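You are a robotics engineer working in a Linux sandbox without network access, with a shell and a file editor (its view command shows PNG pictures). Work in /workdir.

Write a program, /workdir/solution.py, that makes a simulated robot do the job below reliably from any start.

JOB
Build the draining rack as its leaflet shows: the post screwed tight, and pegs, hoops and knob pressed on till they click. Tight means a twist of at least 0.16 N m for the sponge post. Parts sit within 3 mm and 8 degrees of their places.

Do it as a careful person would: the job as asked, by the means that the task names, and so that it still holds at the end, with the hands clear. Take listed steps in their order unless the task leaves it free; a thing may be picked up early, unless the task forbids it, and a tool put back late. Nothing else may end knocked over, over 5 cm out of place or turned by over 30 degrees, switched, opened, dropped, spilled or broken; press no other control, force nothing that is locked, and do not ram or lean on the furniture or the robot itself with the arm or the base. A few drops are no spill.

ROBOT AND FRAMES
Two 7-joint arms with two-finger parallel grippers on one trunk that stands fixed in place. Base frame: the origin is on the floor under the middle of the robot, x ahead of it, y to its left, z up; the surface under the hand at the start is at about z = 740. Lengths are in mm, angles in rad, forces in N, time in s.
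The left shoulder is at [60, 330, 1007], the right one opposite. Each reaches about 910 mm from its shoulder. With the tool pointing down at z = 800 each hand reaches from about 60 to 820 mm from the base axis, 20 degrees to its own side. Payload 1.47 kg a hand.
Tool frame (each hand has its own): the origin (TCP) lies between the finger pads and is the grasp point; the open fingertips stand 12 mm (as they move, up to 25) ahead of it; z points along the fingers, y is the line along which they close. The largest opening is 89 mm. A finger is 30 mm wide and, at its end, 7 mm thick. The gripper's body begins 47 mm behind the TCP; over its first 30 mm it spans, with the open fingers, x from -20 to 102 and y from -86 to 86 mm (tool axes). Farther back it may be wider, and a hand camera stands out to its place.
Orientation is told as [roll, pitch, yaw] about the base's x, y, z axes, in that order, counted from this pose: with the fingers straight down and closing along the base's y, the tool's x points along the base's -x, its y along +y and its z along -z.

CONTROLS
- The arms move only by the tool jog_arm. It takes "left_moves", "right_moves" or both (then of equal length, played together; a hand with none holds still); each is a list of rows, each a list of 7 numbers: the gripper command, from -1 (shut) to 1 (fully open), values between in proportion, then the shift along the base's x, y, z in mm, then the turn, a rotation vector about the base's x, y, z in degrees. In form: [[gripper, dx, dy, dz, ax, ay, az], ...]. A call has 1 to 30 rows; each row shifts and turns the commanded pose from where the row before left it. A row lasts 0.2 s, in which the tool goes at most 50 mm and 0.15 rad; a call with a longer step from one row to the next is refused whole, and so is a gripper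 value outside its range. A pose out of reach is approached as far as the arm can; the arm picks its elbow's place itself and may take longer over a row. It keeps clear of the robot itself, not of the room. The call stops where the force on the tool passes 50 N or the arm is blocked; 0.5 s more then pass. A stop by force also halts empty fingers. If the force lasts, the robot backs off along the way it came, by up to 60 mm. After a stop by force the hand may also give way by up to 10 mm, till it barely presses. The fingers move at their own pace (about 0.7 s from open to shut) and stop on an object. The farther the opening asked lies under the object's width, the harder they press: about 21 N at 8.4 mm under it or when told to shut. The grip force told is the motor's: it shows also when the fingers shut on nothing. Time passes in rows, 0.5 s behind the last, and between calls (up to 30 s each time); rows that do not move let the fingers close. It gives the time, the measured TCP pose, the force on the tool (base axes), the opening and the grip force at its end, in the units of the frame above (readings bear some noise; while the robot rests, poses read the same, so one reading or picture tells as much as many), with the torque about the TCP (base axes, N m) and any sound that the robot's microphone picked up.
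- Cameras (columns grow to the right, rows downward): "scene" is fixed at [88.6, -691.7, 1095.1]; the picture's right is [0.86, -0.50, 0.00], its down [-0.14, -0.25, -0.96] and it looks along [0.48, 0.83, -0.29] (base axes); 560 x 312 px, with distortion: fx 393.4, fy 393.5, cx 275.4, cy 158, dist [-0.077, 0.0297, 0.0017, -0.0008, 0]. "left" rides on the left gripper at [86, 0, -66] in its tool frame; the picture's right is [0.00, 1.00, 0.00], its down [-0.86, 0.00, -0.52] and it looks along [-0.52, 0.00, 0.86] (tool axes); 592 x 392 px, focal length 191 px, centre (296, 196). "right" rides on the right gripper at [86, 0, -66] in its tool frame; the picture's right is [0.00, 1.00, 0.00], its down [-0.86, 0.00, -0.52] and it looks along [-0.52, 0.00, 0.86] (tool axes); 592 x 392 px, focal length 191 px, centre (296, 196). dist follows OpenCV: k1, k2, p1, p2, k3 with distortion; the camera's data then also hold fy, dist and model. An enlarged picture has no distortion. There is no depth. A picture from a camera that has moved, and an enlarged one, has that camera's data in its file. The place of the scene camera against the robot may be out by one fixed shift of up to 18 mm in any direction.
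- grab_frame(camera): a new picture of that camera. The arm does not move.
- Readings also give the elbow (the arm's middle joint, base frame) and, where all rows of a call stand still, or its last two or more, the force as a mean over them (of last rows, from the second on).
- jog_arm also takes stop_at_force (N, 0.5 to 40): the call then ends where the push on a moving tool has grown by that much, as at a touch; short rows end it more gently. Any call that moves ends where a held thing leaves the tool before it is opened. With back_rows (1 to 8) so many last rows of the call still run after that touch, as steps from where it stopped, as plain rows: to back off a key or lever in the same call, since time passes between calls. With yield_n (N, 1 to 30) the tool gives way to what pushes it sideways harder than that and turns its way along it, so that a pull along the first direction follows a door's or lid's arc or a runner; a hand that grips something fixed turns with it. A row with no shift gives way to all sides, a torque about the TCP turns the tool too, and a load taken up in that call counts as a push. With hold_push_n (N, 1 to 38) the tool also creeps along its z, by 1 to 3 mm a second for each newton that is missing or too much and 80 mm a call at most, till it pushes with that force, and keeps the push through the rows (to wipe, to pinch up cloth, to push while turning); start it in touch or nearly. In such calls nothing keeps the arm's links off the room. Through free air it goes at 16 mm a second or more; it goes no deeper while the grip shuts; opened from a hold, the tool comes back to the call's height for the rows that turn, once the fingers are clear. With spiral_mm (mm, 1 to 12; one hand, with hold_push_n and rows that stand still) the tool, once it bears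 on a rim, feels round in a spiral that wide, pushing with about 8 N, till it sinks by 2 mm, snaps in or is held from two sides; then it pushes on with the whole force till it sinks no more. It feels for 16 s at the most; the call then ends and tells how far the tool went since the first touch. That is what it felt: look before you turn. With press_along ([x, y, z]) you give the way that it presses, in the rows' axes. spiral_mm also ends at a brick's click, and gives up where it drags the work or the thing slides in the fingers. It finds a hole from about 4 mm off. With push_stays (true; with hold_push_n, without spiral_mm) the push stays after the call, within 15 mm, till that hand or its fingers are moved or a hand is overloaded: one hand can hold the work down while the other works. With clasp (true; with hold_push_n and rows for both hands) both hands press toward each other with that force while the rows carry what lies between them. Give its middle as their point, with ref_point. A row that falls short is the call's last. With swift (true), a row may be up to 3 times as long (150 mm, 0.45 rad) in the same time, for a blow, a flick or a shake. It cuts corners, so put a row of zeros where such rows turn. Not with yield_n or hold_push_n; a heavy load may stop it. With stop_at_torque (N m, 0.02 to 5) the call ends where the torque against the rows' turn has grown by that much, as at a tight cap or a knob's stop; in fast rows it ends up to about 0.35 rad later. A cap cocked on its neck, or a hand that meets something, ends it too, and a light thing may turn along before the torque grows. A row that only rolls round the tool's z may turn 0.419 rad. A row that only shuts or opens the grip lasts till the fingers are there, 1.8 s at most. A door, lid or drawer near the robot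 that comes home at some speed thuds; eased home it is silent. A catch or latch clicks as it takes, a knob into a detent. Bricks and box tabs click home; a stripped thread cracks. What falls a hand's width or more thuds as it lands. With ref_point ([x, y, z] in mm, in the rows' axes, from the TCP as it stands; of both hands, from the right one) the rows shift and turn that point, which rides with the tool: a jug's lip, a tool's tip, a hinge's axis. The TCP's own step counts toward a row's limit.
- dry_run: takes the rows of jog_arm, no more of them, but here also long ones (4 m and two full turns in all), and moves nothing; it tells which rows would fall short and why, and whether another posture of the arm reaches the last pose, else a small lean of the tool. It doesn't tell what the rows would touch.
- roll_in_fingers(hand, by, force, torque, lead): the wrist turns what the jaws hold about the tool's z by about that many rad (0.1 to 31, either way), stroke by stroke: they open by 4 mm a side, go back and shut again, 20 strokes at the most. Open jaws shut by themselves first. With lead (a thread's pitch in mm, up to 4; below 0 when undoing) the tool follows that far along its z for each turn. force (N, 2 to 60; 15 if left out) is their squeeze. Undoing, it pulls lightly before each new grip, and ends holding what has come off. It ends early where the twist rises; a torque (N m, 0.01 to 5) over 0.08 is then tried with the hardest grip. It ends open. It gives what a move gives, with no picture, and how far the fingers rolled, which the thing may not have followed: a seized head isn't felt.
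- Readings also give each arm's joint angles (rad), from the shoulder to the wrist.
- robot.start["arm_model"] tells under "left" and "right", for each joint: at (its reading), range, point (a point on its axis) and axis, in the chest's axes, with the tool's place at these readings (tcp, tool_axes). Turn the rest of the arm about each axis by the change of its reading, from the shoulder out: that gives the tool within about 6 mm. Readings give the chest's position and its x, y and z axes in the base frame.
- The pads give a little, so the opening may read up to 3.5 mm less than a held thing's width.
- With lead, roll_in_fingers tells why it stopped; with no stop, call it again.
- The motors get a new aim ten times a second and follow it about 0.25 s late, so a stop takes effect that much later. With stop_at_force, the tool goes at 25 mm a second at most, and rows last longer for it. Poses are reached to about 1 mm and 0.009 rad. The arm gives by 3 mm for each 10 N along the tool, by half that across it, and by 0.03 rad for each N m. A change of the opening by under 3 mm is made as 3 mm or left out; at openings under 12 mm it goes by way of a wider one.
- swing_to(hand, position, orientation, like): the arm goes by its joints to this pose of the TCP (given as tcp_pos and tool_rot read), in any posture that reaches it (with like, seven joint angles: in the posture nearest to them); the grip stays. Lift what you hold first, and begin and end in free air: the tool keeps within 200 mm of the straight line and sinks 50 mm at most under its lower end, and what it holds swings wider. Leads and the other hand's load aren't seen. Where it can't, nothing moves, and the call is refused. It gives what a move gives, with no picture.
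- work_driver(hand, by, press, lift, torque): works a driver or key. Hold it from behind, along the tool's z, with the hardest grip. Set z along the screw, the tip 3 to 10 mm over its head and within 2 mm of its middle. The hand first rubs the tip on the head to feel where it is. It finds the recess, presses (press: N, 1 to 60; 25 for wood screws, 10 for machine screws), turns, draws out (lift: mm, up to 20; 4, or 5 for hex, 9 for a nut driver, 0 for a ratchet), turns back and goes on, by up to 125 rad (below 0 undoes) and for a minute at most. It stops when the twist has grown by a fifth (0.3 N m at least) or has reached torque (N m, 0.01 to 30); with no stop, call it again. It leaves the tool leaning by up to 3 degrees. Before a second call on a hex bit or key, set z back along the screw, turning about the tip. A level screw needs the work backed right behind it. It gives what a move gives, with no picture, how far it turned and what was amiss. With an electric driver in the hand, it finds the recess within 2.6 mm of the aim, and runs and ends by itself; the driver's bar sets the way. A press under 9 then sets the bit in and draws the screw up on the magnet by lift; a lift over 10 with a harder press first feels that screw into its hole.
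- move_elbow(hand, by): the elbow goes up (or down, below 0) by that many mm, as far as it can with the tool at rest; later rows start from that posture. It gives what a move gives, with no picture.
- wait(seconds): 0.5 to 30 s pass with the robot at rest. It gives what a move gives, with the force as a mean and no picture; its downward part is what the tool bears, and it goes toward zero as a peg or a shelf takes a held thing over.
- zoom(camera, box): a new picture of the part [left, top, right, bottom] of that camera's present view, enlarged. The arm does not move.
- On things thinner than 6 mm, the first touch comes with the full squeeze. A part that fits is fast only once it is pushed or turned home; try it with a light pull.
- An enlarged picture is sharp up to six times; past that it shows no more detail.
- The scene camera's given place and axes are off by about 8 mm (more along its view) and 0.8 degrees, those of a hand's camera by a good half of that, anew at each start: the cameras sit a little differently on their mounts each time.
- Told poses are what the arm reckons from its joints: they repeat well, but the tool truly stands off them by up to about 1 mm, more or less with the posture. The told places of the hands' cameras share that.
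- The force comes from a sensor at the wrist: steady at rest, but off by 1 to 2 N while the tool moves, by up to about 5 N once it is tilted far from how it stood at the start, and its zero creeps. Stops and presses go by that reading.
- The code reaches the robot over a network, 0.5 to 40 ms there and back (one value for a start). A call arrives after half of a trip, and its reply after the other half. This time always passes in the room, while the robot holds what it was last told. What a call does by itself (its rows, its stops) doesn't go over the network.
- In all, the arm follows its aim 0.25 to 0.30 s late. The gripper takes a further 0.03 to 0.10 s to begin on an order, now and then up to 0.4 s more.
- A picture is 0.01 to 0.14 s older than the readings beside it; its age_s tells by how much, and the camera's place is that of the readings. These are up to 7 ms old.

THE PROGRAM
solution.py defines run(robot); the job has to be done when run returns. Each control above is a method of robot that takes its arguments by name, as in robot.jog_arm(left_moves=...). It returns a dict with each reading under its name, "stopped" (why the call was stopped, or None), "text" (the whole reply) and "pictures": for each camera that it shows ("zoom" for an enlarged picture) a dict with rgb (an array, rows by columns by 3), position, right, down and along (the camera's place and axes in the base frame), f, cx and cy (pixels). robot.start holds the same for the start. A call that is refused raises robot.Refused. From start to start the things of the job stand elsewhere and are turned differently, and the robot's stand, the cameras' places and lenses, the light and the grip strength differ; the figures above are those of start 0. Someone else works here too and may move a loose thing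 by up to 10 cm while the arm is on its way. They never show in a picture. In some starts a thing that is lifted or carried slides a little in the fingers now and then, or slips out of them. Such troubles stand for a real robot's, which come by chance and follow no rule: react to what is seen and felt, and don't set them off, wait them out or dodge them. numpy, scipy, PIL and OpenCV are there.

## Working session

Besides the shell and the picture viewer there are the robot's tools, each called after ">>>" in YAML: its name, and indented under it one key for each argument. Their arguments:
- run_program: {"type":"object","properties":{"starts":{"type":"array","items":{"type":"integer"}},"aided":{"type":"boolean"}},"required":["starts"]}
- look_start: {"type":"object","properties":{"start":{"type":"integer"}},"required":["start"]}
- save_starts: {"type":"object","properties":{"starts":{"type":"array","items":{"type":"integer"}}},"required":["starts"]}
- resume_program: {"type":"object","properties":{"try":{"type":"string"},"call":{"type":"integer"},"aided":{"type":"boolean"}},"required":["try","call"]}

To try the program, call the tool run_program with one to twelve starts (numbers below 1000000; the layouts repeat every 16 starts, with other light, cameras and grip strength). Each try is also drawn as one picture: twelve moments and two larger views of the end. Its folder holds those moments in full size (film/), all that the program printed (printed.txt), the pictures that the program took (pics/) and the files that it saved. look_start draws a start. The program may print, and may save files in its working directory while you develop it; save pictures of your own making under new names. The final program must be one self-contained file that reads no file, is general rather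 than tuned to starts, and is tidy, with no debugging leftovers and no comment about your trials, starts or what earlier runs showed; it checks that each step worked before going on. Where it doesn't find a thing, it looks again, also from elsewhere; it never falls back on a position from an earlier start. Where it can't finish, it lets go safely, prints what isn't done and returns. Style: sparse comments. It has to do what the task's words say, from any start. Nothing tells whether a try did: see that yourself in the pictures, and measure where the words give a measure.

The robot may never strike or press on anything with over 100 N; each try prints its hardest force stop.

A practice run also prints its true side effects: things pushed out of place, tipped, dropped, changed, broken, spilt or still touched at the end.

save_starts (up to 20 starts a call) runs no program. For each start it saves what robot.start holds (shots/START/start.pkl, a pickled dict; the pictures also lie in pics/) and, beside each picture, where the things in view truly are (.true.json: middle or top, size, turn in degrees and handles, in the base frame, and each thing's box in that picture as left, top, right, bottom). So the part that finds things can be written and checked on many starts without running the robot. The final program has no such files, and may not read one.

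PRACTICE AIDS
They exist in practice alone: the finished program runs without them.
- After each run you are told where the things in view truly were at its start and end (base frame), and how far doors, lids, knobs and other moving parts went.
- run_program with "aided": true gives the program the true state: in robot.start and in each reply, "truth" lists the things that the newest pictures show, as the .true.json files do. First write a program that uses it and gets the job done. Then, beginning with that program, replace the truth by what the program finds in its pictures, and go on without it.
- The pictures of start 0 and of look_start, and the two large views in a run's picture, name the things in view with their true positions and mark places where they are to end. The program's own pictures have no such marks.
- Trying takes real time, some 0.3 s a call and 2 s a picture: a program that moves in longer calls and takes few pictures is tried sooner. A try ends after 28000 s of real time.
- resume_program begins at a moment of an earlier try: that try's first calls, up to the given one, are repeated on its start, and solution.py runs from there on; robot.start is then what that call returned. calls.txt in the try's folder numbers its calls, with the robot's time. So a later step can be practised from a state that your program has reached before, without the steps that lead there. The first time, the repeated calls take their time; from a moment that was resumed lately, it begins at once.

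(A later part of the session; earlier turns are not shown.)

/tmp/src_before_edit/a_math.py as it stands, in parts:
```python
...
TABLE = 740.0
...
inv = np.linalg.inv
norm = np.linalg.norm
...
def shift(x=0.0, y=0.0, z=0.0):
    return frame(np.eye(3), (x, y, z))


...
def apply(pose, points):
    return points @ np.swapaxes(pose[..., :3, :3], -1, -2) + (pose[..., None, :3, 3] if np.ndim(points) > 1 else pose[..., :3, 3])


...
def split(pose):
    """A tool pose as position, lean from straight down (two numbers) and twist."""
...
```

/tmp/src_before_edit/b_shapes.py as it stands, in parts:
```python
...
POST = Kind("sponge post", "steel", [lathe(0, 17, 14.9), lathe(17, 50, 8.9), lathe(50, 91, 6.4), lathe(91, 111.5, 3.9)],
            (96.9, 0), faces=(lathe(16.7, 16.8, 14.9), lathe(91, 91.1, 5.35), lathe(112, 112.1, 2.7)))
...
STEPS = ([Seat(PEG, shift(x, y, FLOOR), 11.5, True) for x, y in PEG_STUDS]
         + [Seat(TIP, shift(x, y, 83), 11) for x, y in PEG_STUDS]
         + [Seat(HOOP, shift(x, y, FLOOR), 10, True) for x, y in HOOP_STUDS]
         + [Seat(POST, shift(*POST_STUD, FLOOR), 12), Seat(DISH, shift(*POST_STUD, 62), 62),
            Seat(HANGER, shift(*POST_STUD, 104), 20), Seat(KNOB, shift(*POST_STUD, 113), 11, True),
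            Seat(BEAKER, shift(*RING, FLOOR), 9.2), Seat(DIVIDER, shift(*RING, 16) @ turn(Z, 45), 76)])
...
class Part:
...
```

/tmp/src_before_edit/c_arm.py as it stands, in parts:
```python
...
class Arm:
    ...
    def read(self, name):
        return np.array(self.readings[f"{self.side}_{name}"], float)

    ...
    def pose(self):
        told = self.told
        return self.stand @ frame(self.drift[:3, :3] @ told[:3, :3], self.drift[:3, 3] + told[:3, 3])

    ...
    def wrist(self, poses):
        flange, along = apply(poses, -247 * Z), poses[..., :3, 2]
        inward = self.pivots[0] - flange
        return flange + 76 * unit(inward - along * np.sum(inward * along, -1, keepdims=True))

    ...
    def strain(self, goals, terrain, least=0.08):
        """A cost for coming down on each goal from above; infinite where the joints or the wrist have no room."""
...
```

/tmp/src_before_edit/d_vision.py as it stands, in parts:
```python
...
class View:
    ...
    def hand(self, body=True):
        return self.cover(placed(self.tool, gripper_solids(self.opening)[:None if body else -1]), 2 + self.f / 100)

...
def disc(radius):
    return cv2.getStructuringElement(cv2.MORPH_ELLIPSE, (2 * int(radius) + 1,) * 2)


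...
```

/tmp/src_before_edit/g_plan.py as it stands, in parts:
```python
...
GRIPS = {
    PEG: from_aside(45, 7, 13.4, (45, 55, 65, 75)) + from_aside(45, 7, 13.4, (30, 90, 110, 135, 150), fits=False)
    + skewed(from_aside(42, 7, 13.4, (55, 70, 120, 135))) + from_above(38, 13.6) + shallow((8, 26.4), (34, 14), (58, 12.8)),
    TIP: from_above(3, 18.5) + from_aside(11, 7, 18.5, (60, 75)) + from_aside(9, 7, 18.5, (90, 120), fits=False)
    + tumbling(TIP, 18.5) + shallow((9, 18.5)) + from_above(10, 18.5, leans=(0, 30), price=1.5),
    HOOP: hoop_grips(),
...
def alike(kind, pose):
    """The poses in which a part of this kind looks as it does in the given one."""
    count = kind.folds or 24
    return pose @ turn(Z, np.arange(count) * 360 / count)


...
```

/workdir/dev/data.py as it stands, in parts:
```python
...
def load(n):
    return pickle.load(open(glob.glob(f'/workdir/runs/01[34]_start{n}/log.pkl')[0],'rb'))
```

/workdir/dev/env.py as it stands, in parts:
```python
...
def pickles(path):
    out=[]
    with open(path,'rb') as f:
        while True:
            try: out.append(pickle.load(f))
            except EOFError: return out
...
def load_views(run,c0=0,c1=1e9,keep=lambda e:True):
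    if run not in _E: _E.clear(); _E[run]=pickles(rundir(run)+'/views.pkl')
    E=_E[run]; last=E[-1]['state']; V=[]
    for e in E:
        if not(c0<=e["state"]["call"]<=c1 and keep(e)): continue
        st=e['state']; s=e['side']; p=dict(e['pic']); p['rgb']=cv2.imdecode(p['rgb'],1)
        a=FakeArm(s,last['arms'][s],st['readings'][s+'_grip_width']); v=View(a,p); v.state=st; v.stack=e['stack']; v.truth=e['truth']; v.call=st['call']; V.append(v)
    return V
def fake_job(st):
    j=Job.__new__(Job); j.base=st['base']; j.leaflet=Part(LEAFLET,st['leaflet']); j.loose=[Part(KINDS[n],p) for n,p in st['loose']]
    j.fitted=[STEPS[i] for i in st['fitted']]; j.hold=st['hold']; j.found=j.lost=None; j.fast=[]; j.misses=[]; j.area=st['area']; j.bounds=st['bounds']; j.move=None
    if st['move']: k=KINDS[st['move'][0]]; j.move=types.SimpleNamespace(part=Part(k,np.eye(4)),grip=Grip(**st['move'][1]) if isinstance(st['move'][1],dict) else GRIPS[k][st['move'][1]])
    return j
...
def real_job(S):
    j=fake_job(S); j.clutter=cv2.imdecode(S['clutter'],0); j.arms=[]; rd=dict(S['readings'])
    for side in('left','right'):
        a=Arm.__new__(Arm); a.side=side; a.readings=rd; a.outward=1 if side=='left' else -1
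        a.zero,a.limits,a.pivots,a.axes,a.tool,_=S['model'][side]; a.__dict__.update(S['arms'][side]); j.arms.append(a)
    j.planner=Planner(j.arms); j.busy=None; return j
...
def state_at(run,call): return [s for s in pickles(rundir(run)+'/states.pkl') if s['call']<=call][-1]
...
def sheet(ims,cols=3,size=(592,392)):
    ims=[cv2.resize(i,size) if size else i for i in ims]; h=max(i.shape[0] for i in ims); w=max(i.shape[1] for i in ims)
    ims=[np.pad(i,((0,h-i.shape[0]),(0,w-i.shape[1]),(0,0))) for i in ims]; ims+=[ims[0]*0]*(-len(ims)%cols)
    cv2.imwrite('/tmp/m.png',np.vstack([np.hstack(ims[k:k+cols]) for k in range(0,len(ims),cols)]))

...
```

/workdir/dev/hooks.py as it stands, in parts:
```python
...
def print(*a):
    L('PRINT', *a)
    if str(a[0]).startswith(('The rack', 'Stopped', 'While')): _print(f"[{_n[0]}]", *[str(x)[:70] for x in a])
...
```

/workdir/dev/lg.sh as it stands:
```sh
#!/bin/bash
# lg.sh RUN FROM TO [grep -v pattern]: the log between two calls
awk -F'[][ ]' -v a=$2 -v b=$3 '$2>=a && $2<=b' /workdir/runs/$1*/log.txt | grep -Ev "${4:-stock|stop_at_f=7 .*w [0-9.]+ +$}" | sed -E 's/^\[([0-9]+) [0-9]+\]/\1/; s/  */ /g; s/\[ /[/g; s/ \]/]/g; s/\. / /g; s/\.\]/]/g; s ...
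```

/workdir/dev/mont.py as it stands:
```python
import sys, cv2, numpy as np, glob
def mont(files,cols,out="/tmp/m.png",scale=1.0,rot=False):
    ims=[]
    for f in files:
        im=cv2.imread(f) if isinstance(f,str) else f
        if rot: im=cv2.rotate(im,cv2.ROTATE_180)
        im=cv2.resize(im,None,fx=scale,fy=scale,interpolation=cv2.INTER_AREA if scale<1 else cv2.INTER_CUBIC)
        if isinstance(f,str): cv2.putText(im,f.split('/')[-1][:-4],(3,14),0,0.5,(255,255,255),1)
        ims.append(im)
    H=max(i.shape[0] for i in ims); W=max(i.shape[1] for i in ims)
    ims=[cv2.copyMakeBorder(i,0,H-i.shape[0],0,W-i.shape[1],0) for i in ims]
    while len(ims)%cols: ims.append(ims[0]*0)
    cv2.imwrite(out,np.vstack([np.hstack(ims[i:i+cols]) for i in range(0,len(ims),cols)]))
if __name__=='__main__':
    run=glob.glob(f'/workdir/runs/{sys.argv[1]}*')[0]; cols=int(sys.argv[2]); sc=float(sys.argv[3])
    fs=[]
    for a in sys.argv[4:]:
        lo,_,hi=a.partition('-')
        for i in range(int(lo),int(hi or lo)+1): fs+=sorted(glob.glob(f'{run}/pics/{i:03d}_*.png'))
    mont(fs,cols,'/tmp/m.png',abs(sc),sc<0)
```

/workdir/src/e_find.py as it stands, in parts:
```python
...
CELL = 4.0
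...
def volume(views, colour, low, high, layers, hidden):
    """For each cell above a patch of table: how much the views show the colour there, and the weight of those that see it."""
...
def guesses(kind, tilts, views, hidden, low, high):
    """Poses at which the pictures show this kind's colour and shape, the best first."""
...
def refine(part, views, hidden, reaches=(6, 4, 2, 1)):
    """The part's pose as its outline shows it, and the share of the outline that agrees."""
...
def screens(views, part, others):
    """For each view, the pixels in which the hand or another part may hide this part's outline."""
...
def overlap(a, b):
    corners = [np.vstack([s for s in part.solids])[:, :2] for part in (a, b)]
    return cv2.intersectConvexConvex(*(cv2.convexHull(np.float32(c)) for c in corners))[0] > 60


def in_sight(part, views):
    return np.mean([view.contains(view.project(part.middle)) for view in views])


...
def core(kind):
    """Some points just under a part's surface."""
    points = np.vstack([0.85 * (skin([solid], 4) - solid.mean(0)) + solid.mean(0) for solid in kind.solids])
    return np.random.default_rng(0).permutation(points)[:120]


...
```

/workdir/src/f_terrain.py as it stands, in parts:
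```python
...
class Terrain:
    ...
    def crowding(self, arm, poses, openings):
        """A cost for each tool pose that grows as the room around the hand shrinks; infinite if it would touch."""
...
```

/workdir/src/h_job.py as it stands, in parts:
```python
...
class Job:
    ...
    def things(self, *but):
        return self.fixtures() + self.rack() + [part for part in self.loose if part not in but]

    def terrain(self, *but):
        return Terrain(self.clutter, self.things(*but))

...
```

View /workdir/runs/029_start47/film.png

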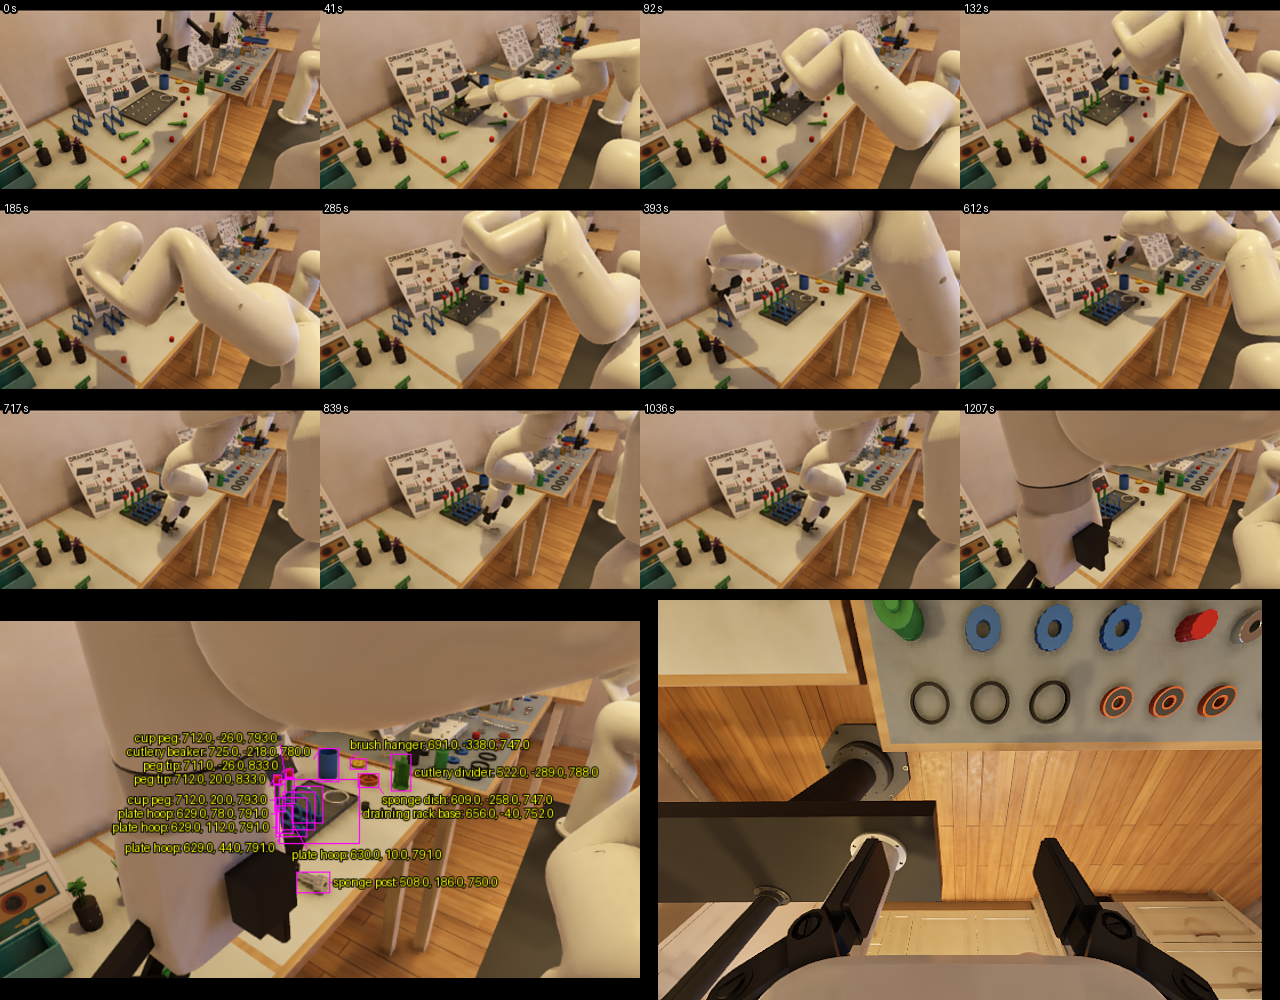

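```bash
cd /workdir; grep stock runs/029_start47/log.txt | cut -c1-600; W=230 dev/lg.sh 029_start47 496 760 'stop_at_f=7 .*w [0-9.]+ +$|sight_rack|grip' | head -70; cat > /tmp/t.py <<'P'
exec(open('/workdir/dev/env.py').read())
V=load_views('029_start47',0,30); 
sheet([v.rgb[...,::-1] for v in V if v.arm.side=='right'][:4]+[v.rgb[...,::-1] for v in load_views('029_start47',600,660) if v.f>200][-2:],3)
P
python3 /tmp/t.py
```

```text
[19 19] stock [659.9  -4.5] [('beaker', 726, -218), ('divider', 522, -289), ('hoop', 701, 182), ('hoop', 687, 241), ('hoop', 809, 276), ('hoop', 778, 321), ('peg', 472, 41), ('peg', 597, 222), ('peg', 507, 250), ('peg', 446, 337), ('tip', 477, -33), ('tip', 542, -180), ('tip', 439, 144), ('tip', 516, 329), ('dish', 609, -257), ('hanger', 691, -339), ('knob', 539, -116), ('post', 787, 527)]
496 TILT q 0.94 [-0 -0 0] [-0.4 -0.7]
496 sits q 0.94 n 192 [-0 -0.2 0.1]
496 STEP 12 sponge post
496 draw_near
496 draw
502 r 2 f5 [626.1 -100.1 784.8] F [0.6 0.3 -0.1] w 0.0 
503 r 13 f2 [626.3 -99.9 776.8] F [-0.3 0 0.5] w 0.0 row 12: TOUCH 
505 r 12 f18 [604.6 -108.3 781.3] F [5.9 2.1 1.6] w 0.0 
506 find_rack
517 base [655.1 -6.4 740.1] -89.8
517 CLEARING None None
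517 NO MOVE
517 make_room
517 stroke []
519 PRINT sponge post: no sponge post is within reach
519 search
528 candidates [('0.98', [825.0, 644.0, 859.0], [-2.0, -9.0, 4.0], 1), ('0.93', [837.0, 673.0, 848.0], [-4.0, -8.0, 4.0], 1), ('0.93', [846.0, 732.0, 822.0], [2.0, 9.0, -5.0], 1), ('0.92', [871.0, 560.0, 787.0], [-5.0, -1.0, 9.0],
537 candidates [('0.97', [879.0, 637.0, 756.0], [2.0, 10.0, -1.0], 0), ('0.93', [884.0, 608.0, 756.0], [0.0, -10.0, -1.0], 0), ('0.91', [885.0, 607.0, 750.0], [0.0, -10.0, -1.0], 1), ('0.91', [882.0, 632.0, 763.0], [-3.0, -8.0, 5.
546 candidates [('0.81', [843.0, 718.0, 828.0], [3.0, 8.0, -5.0], 1), ('0.79', [847.0, 732.0, 823.0], [2.0, 9.0, -4.0], 1), ('0.79', [872.0, 744.0, 781.0], [-4.0, -5.0, 8.0], 1), ('0.73', [873.0, 760.0, 783.0], [-5.0, -3.0, 8.0], 
555 candidates [('0.85', [882.0, 617.0, 756.0], [1.0, -10.0, -1.0], 0), ('0.80', [875.0, 519.0, 779.0], [-4.0, 5.0, 7.0], 1), ('0.79', [869.0, 532.0, 787.0], [-4.0, 4.0, 8.0], 1), ('0.78', [867.0, 527.0, 796.0], [-5.0, -4.0, 8.0],
564 candidates [('0.90', [801.0, 543.0, 756.0], [-0.0, 10.0, -1.0], 0), ('0.87', [794.0, 562.0, 760.0], [0.0, 9.0, -5.0], 1), ('0.84', [788.0, 541.0, 756.0], [1.0, 10.0, -1.0], 0), ('0.83', [796.0, 542.0, 748.0], [0.0, 10.0, -1.0]
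564 survey
585 candidates [('0.76', [790.0, 151.0, 768.0], [-1.0, -10.0, -1.0], 0), ('0.76', [790.0, 174.0, 768.0], [-1.0, 10.0, -1.0], 0), ('0.72', [786.0, 153.0, 784.0], [-2.0, -9.0, 4.0], 1), ('0.68', [782.0, 165.0, 785.0], [0.0, 8.0, -6.
594 candidates [('1.10', [793.0, 158.0, 777.0], [-0.0, -10.0, -3.0], 1), ('1.05', [788.0, 169.0, 824.0], [-2.0, -1.0, 10.0], 1), ('1.03', [779.0, 150.0, 810.0], [1.0, -4.0, -9.0], 1), ('1.03', [790.0, 159.0, 806.0], [-2.0, 7.0, 7.
594 survey
616 SWING [-0.3 -0.6 -0.3 2.4 -0.2 1.3 -0.5]
616 candidates [('0.78', [782.0, -116.0, 765.0], [-2.0, 10.0, 2.0], 1), ('0.77', [779.0, -101.0, 764.0], [-0.0, -10.0, 1.0], 1), ('0.76', [778.0, -92.0, 767.0], [1.0, 10.0, -1.0], 1), ('0.75', [775.0, -91.0, 773.0], [-3.0, -9.0, 3
625 candidates [('0.93', [789.0, -87.0, 768.0], [0.0, -10.0, -1.0], 0), ('0.92', [790.0, -116.0, 778.0], [0.0, 10.0, -1.0], 1), ('0.92', [787.0, -88.0, 774.0], [0.0, -10.0, -1.0], 1), ('0.90', [788.0, -116.0, 768.0], [0.0, 10.0, -
625 PRINT found sponge post [793.3 158.4 777.5] [-0.5 -9.6 -2.8] True True
627 CLEARING None None
627 NO MOVE
627 make_room
627 stroke ('left', array([782.9, 156.6, 811.3]), array([0.7, -0.6, -0.4]), array([-60.6, 35 , 0]))
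630 l 15 f2 [783 156.6 810.7] F [0.9 -1.2 0.4] w 0.0 
631 l 12 f10 [721.7 191.2 810.8] F [1 -0.8 0.4] w 0.0 
632 find_rack
641 base [654.3 -6.6 740.1] -89.6
641 search
650 candidates [('0.97', [792.0, 163.0, 781.0], [-1.0, -10.0, -3.0], 1), ('0.97', [782.0, 170.0, 806.0], [1.0, 0.0, -10.0], 1), ('0.96', [793.0, 161.0, 768.0], [-1.0, -10.0, -1.0], 0), ('0.95', [794.0, 163.0, 768.0], [-1.0, -10.0,
659 candidates [('1.04', [783.0, 175.0, 803.0], [1.0, 2.0, -10.0], 1), ('1.03', [783.0, 157.0, 798.0], [1.0, -6.0, -8.0], 1), ('0.99', [793.0, 155.0, 777.0], [-1.0, -10.0, -2.0], 1), ('0.98', [794.0, 162.0, 781.0], [-1.0, -10.0, -
668 candidates [('1.14', [793.0, 156.0, 778.0], [-0.0, -10.0, -2.0], 1), ('1.04', [788.0, 182.0, 821.0], [-2.0, -2.0, 9.0], 1), ('1.04', [791.0, 165.0, 800.0], [-1.0, 8.0, 6.0], 1), ('1.04', [780.0, 174.0, 804.0], [1.0, -2.0, -10.
677 candidates [('1.01', [823.0, -95.0, 847.0], [1.0, 10.0, -2.0], 1), ('0.93', [819.0, -76.0, 848.0], [1.0, 10.0, -2.0], 1), ('0.88', [823.0, -51.0, 851.0], [1.0, -10.0, -3.0], 1), ('0.88', [821.0, -66.0, 850.0], [1.0, -10.0, -2.
677 survey
698 candidates [('0.76', [790.0, 150.0, 768.0], [-1.0, -10.0, -1.0], 0), ('0.75', [907.0, -308.0, 756.0], [7.0, 7.0, -1.0], 0), ('0.74', [789.0, 149.0, 773.0], [-0.0, -10.0, -2.0], 1), ('0.67', [792.0, 160.0, 768.0], [-0.0, -10.0,
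707 candidates [('1.07', [793.0, 158.0, 781.0], [-1.0, -10.0, -1.0], 1), ('1.04', [790.0, 159.0, 806.0], [-2.0, 7.0, 7.0], 1), ('1.03', [788.0, 176.0, 818.0], [-2.0, -2.0, 10.0], 1), ('1.03', [793.0, 174.0, 777.0], [-0.0, 10.0, -2
718 candidates [('1.55', [905.0, -307.0, 756.0], [7.0, 7.0, -1.0], 0), ('1.37', [903.0, -309.0, 756.0], [7.0, 7.0, -1.0], 0), ('1.02', [864.0, -329.0, 800.0], [-3.0, 2.0, 9.0], 1), ('1.01', [869.0, -331.0, 787.0], [-3.0, 2.0, 9.0]
718 PRINT found sponge post [905.4 -307.2 756.1] [7.4 6.6 -1.2] False False
718 draw_near
718 CLEARING None None
718 MOVE sponge post [905.4 -307.2 756.1] right lean 138+ skew 0 cost 1.0 IMPROVISED
721 sight_part q 0.82 n 260 [0.9 0.6 0.2]
727 set_aside
727 put_down
730 sight_load q 0.89/0.89 [-1.9 -0 -0.4] [0.1 0.1 -0]
732 r 11 f3 [443.9 4.9 772.2] F [2.9 -1.2 -0.8] w 29.7 row 9: TOUCH 
738 draw_near
738 CLEARING None None
738 MOVE sponge post [498 4 756.1] left lean 112+ skew 0 cost -0.8 IMPROVISED
741 sight_part q 0.89 n 277 [2 0.9 -0.1]
747 set_aside
747 put_down
750 sight_load q 0.75/0.80 [-0.5 -0.2 0.7] [0.2 1.9 -0.4]
752 l 11 f3 [484.8 97.1 769.5] F [-0.3 -0.5 0.3] w 17.5 row 9: TOUCH 
756 draw_near
756 CLEARING None None
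756 MOVE sponge post [488 98 756.1] left lean 112+ skew 0 cost -0.8 IMPROVISED
759 sight_part q 0.51 n 278 [2.2 -0.7 -2]
```

View /tmp/m.png

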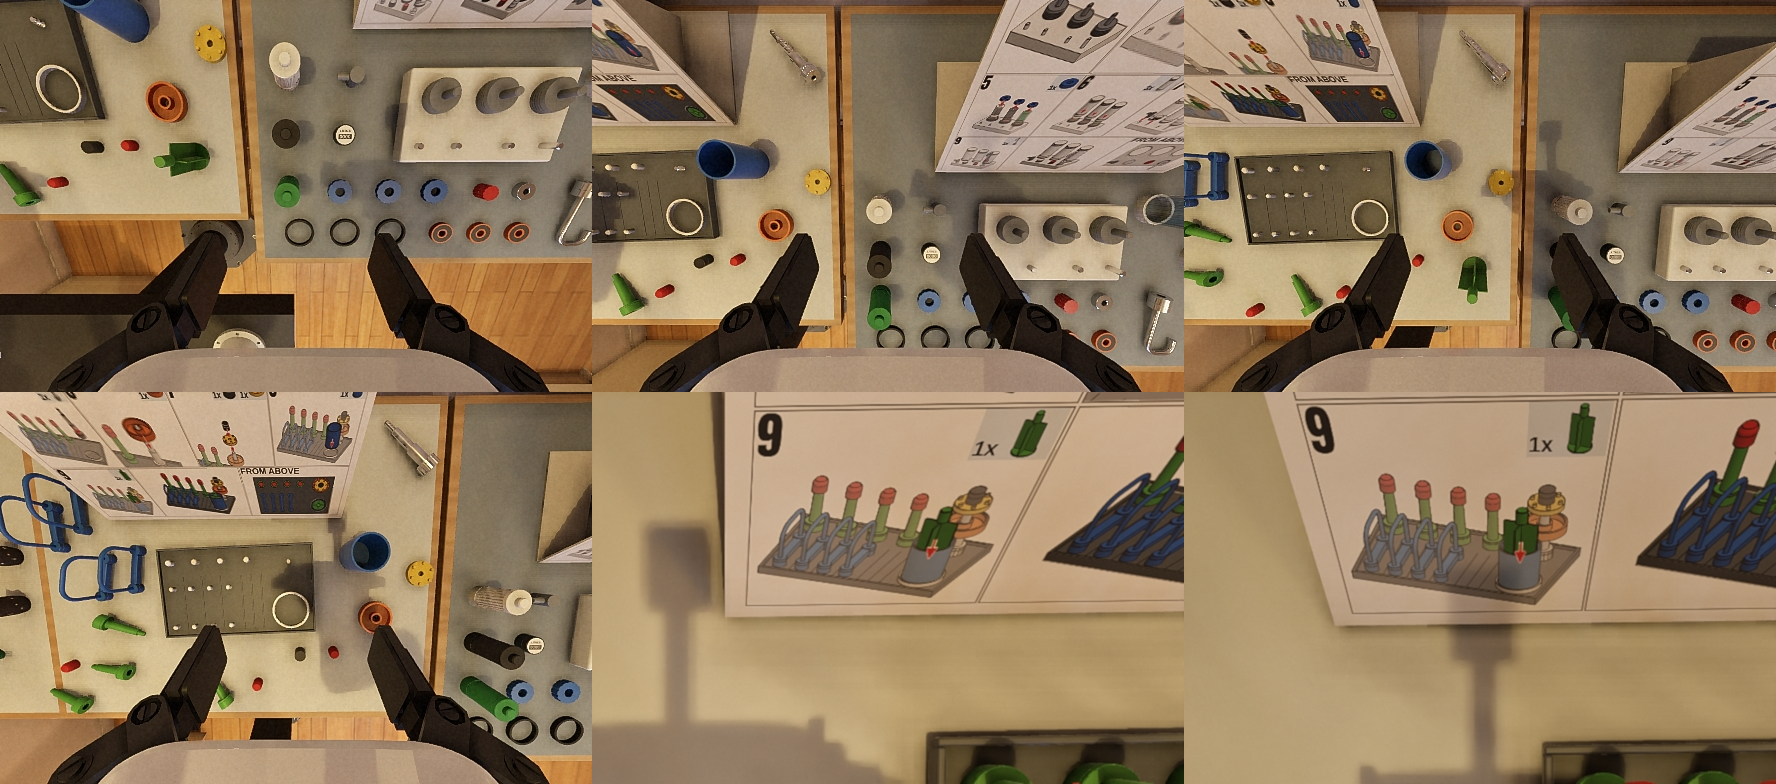

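```bash
cd /workdir; cat > /tmp/t.py <<'P'
exec(open('/workdir/dev/env.py').read())
S=state_at('029_start47',738); j=real_job(S); seat=STEPS[12]; part=[p for p in j.loose if p.kind is POST][0]
print(j.base[:3,3], j.leaflet.pose[:3,3], (j.base@seat.pose)[:3,3],[a.pivots[0] for a in j.arms])
g=GRIPS[POST][0]
for dx in (0,-5,-10,-15,-20,-30):
  base=shift(dx)@j.base; old=j.base; j.base=base
  T=j.terrain(*j.loose); tools=alike(POST,base@seat.pose)@g.pose; a=j.arms[1]
  print(dx,'crowd',T.crowding(a,tools,(g.width,g.gap)).round(1)[::2],'\n   strain',a.strain(tools,T).round(1)[::2],'span',norm(a.wrist(tools)-a.pivots[0],axis=1)[0])
  j.base=old
P
python3 /tmp/t.py
```

```text
[654.31  -6.58 740.08] [788.93  22.47 740.  ] [ 705.91 -100.25  752.08] [array([  60.1,  330. , 1007. ]), array([  60.1, -330. , 1007. ])]
0 crowd [0.  0.  0.2 0.2 0.2 0.  0.  0.  0.2 0.2 0.2 0. ] 
   strain [inf inf inf inf inf inf inf inf inf inf inf inf] span 613.5820157740445
-5 crowd [0.  0.  0.2 0.2 0.2 0.  0.  0.  0.2 0.2 0.2 0. ] 
   strain [inf inf inf inf inf inf inf inf inf inf inf inf] span 608.905156592212
-10 crowd [0.  0.  0.2 0.2 0.2 0.  0.  0.  0.2 0.2 0.2 0. ] 
   strain [inf inf inf inf inf inf inf inf inf inf inf inf] span 604.2329464021494
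-15 crowd [0.  0.  0.2 0.2 0.2 0.  0.  0.  0.2 0.2 0.2 0. ] 
   strain [inf inf inf inf inf 1.  1.  1.1 1.1 1.1 1.2 inf] span 599.5654827404397
-20 crowd [0.  0.  0.2 0.2 0.2 0.  0.  0.  0.2 0.2 0.2 0. ] 
   strain [1.  1.  0.9 0.9 0.9 0.9 1.  1.  1.  1.1 1.1 inf] span 594.9028657860867
-30 crowd [0.  0.  0.2 0.2 0.2 0.  0.  0.  0.2 0.2 0.2 0. ] 
   strain [0.9 0.8 0.8 0.8 0.8 0.8 0.8 0.9 0.9 0.9 0.9 inf] span 585.5925864475311
```

```bash
cd /workdir; cat > dev/post4.py <<'P'
exec(open('/workdir/dev/env.py').read())
import os,re
def cases(pats=('022','024','025','028','029')):
    for d in sorted(sum([glob.glob(f'/workdir/runs/{r}*') for r in pats],[])):
        run=os.path.basename(d); V=load_views(run,0,100,lambda e:'get_bearings' in e['stack']); S=pickles(d+'/states.pkl')[0]
        yield run,V,fake_job(S),np.array(TRUE[int(run.split('start')[1])%16])
TRUE=[(474,-167),(497,-130),(431,-170),(504,-348),(712,-240),(562,-484),(376,-165),(587,-47),(510,-362),(613,-348),(599,-204),(647,-291),(414,-308),(669,-338),(487,-254),(905,-307)]
if __name__=='__main__':
  ims=[]
  for run,V,j,t in cases(('025_start40','028_start41','029_start47')):
    lo,hi=j.bounds[0]-70,j.bounds[1]+70; f,w=volume(V,'steel',lo,hi,5,[v.hand() for v in V]); g,_=volume(V,'thing',lo,hi,5,[v.hand() for v in V])
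    rgb=[]
    for v in V:
        lens=np.array([[v.f,0,v.centre[0]],[0,v.f,v.centre[1]],[0,0,1]])@inv(v.pose)[:3]; plane=np.array([[0,CELL,lo[0]],[CELL,0,lo[1]],[0,0,TABLE+10],[0,0,1]])
        m=np.float32(v.hand()==0); rgb.append(cv2.warpPerspective(np.dstack([v.smooth*m[...,None],m]),lens@plane,f.shape[:0:-1],flags=cv2.INTER_LINEAR|cv2.WARP_INVERSE_MAP))
    s=sum(rgb); im=np.uint8(np.clip(s[...,2::-1]/(s[...,3:]+1e-3),0,255))
    ims+=[cv2.resize(x[::-1,::-1],None,fx=2,fy=2) for x in (im,np.uint8(np.dstack([f[2]]*3)*255),np.uint8(np.dstack([g[1]]*3)*255))]
  sheet(ims,3,None)
P
python3 dev/post4.py
```

```text
(no output)
```

View /tmp/m.png

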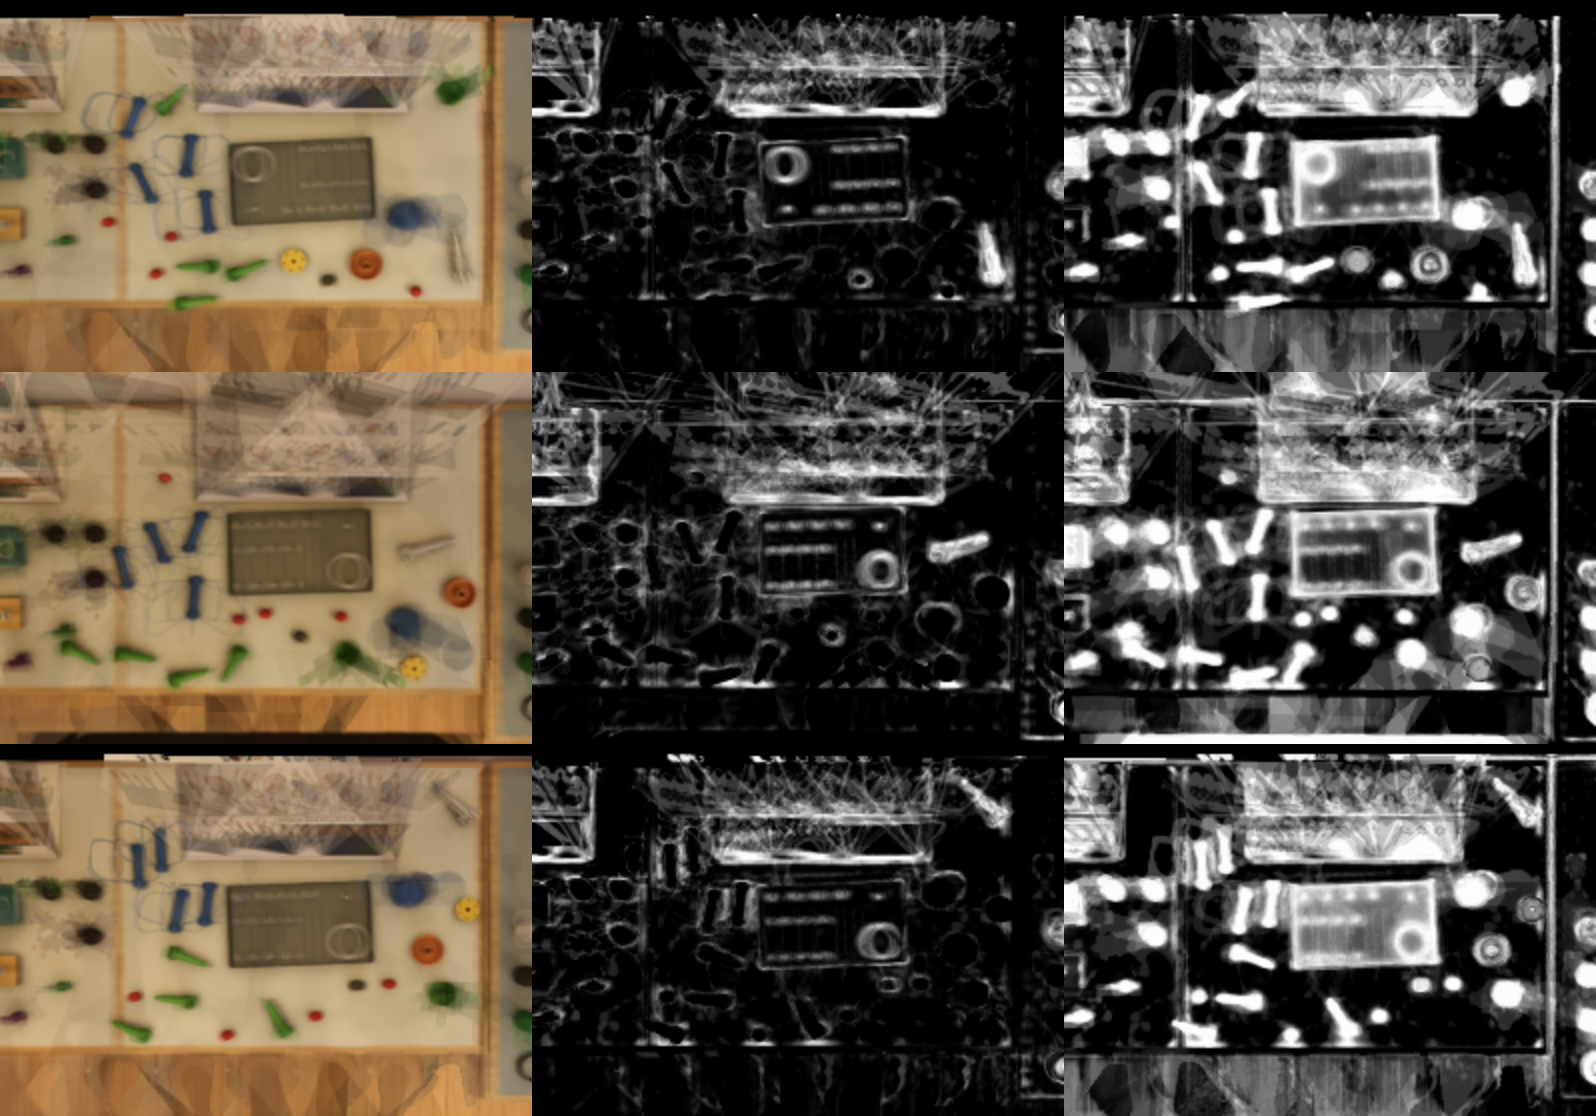

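```bash
cd /workdir; cat > /tmp/t.py <<'P'
__name__='x'
exec(open('/workdir/dev/post4.py').read())
rows=[]
for run,V,j,t in cases():
    others=[p for p in j.things() if p.kind is not POST]; hidden=[v.hand() for v in V]
    lo,hi=j.bounds[0]-110,j.bounds[1]+110; f,w=volume(V,'steel',lo,hi,8,hidden)
    def at(P): c=np.int32(np.round((P-(*lo,TABLE+2))/CELL)); return f[c[:,2].clip(0,7),c[:,0],c[:,1]]
    n=0
    for score,pose in guesses(POST,POST.tilts[:1],V,hidden,*j.bounds):
        part=Part(POST,pose)
        if n<8 and not any(overlap(part,o) for o in others):
            n+=1; part.pose,q=refine(part,V,screens(V,part,others)); feats=[score,q,in_sight(part,V)]
            pr=np.zeros((400,400),np.uint8); m=part.middle
            for s in part.solids: cv2.fillConvexPoly(pr,cv2.convexHull(np.int32(s[:,:2]-m[:2]+200)),1)
            for r in (9,16,24):
                a=cv2.findContours(cv2.dilate(pr,disc(r)),cv2.RETR_EXTERNAL,cv2.CHAIN_APPROX_NONE)[0][0][:,0]-200+m[:2]
                x=np.sort(at(np.c_[a,np.full(len(a),TABLE+5)])); feats+=[x.mean(),x[-len(x)//8:].mean()]
            feats.append(at(apply(part.pose,core(POST))).mean())
            rows.append((run,norm(m[:2]-t),feats,m[:2]))
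pickle.dump(rows,open('/tmp/rows.pkl','wb'))
P
python3 /tmp/t.py; cat > /tmp/u.py <<'P'
import pickle,numpy as np
np.set_printoptions(precision=2,suppress=True,linewidth=200)
R=pickle.load(open('/tmp/rows.pkl','rb')); runs=sorted({r[0] for r in R})
print('score q sight m9 t9 m16 t16 m24 t24 core')
for run in runs:
    T=[r for r in R if r[0]==run and r[1]<14]; F=[r for r in R if r[0]==run and r[1]>60]; k=lambda r:r[2][0]+r[2][1]
    print(run[4:],np.array(max(T,key=k)[2]) if T else None,np.array(max(F,key=k)[2]) if F else None,max(F,key=k)[3].round() if F else '')
P
python3 /tmp/u.py
```

```text
score q sight m9 t9 m16 t16 m24 t24 core
start16 [0.59 0.39 0.83 0.38 0.8  0.12 0.47 0.08 0.26 0.84] [0.45 0.35 0.25 0.19 0.64 0.15 0.6  0.14 0.56 0.54] [758. 534.]
start17 [0.54 0.62 0.83 0.35 0.6  0.15 0.51 0.1  0.38 0.78] [0.41 0.31 0.25 0.26 0.62 0.15 0.54 0.13 0.54 0.51] [802. 494.]
start18 [0.46 0.47 0.83 0.3  0.76 0.14 0.64 0.07 0.33 0.66] [0.54 0.22 0.33 0.17 0.48 0.14 0.51 0.13 0.52 0.52] [851. 381.]
start20 [0.67 0.52 0.67 0.3  0.79 0.09 0.48 0.03 0.19 0.82] [0.5  0.33 0.25 0.23 0.8  0.24 0.82 0.2  0.78 0.52] [789. 579.]
start32 [0.58 0.37 0.83 0.36 0.76 0.1  0.39 0.07 0.22 0.84] [0.45 0.41 0.25 0.22 0.66 0.15 0.57 0.14 0.53 0.53] [757. 538.]
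start33 [0.51 0.5  0.83 0.37 0.6  0.19 0.59 0.12 0.47 0.75] [0.48 0.23 0.25 0.17 0.66 0.16 0.65 0.18 0.55 0.49] [869. 475.]
start34 [0.5  0.49 0.83 0.28 0.78 0.15 0.62 0.07 0.32 0.69] [0.5  0.26 0.25 0.15 0.64 0.18 0.65 0.19 0.71 0.58] [790. 419.]
start35 [0.63 0.44 0.67 0.33 0.81 0.11 0.48 0.05 0.23 0.87] [0.42 0.42 0.25 0.18 0.67 0.12 0.58 0.1  0.52 0.49] [758. 438.]
start36 [0.62 0.31 0.67 0.24 0.72 0.13 0.72 0.08 0.45 0.78] [0.5  0.22 0.25 0.18 0.62 0.22 0.68 0.19 0.66 0.53] [790. 583.]
start37 [0.57 0.42 0.5  0.27 0.81 0.1  0.52 0.05 0.35 0.72] [0.4  0.27 0.33 0.26 0.66 0.23 0.62 0.24 0.68 0.52] [751. 375.]
start39 [0.62 0.4  0.83 0.24 0.7  0.1  0.31 0.04 0.15 0.76] [0.59 0.27 0.25 0.19 0.7  0.22 0.77 0.19 0.7  0.62] [841. 429.]
start40 [0.58 0.26 0.67 0.35 0.86 0.26 0.81 0.18 0.67 0.77] [0.6  0.28 0.25 0.2  0.81 0.22 0.8  0.2  0.76 0.61] [793. 488.]
start38 [0.67 0.49 0.83 0.23 0.65 0.11 0.45 0.09 0.37 0.79] [0.53 0.34 0.25 0.29 0.87 0.15 0.64 0.14 0.54 0.53] [744. 495.]
start41 [0.59 0.31 0.58 0.26 0.78 0.15 0.69 0.05 0.28 0.71] [0.56 0.23 0.5  0.19 0.65 0.15 0.58 0.16 0.6  0.59] [692. 438.]
start42 [0.7  0.39 0.75 0.23 0.72 0.05 0.23 0.02 0.11 0.79] [0.59 0.35 0.25 0.18 0.68 0.21 0.8  0.16 0.68 0.53] [787. 582.]
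start43 [0.63 0.54 0.67 0.28 0.6  0.07 0.23 0.04 0.15 0.86] [0.55 0.32 0.25 0.19 0.69 0.19 0.79 0.17 0.67 0.53] [792. 529.]
start44 [0.46 0.3  0.67 0.38 0.85 0.27 0.9  0.15 0.71 0.75] [0.54 0.41 0.25 0.24 0.84 0.15 0.63 0.14 0.6  0.56] [750. 428.]
start45 [0.71 0.32 0.58 0.27 0.56 0.18 0.62 0.15 0.58 0.89] [0.48 0.34 0.33 0.21 0.74 0.26 0.86 0.21 0.79 0.48] [788. 370.]
start46 [0.69 0.41 0.67 0.24 0.77 0.12 0.56 0.03 0.14 0.84] [0.43 0.33 0.25 0.18 0.57 0.12 0.55 0.14 0.52 0.5 ] [760. 481.]
start47 [0.55 0.34 0.33 0.27 0.82 0.15 0.6  0.11 0.44 0.71] [0.57 0.37 0.25 0.23 0.83 0.2  0.84 0.16 0.71 0.48] [787. 527.]
```

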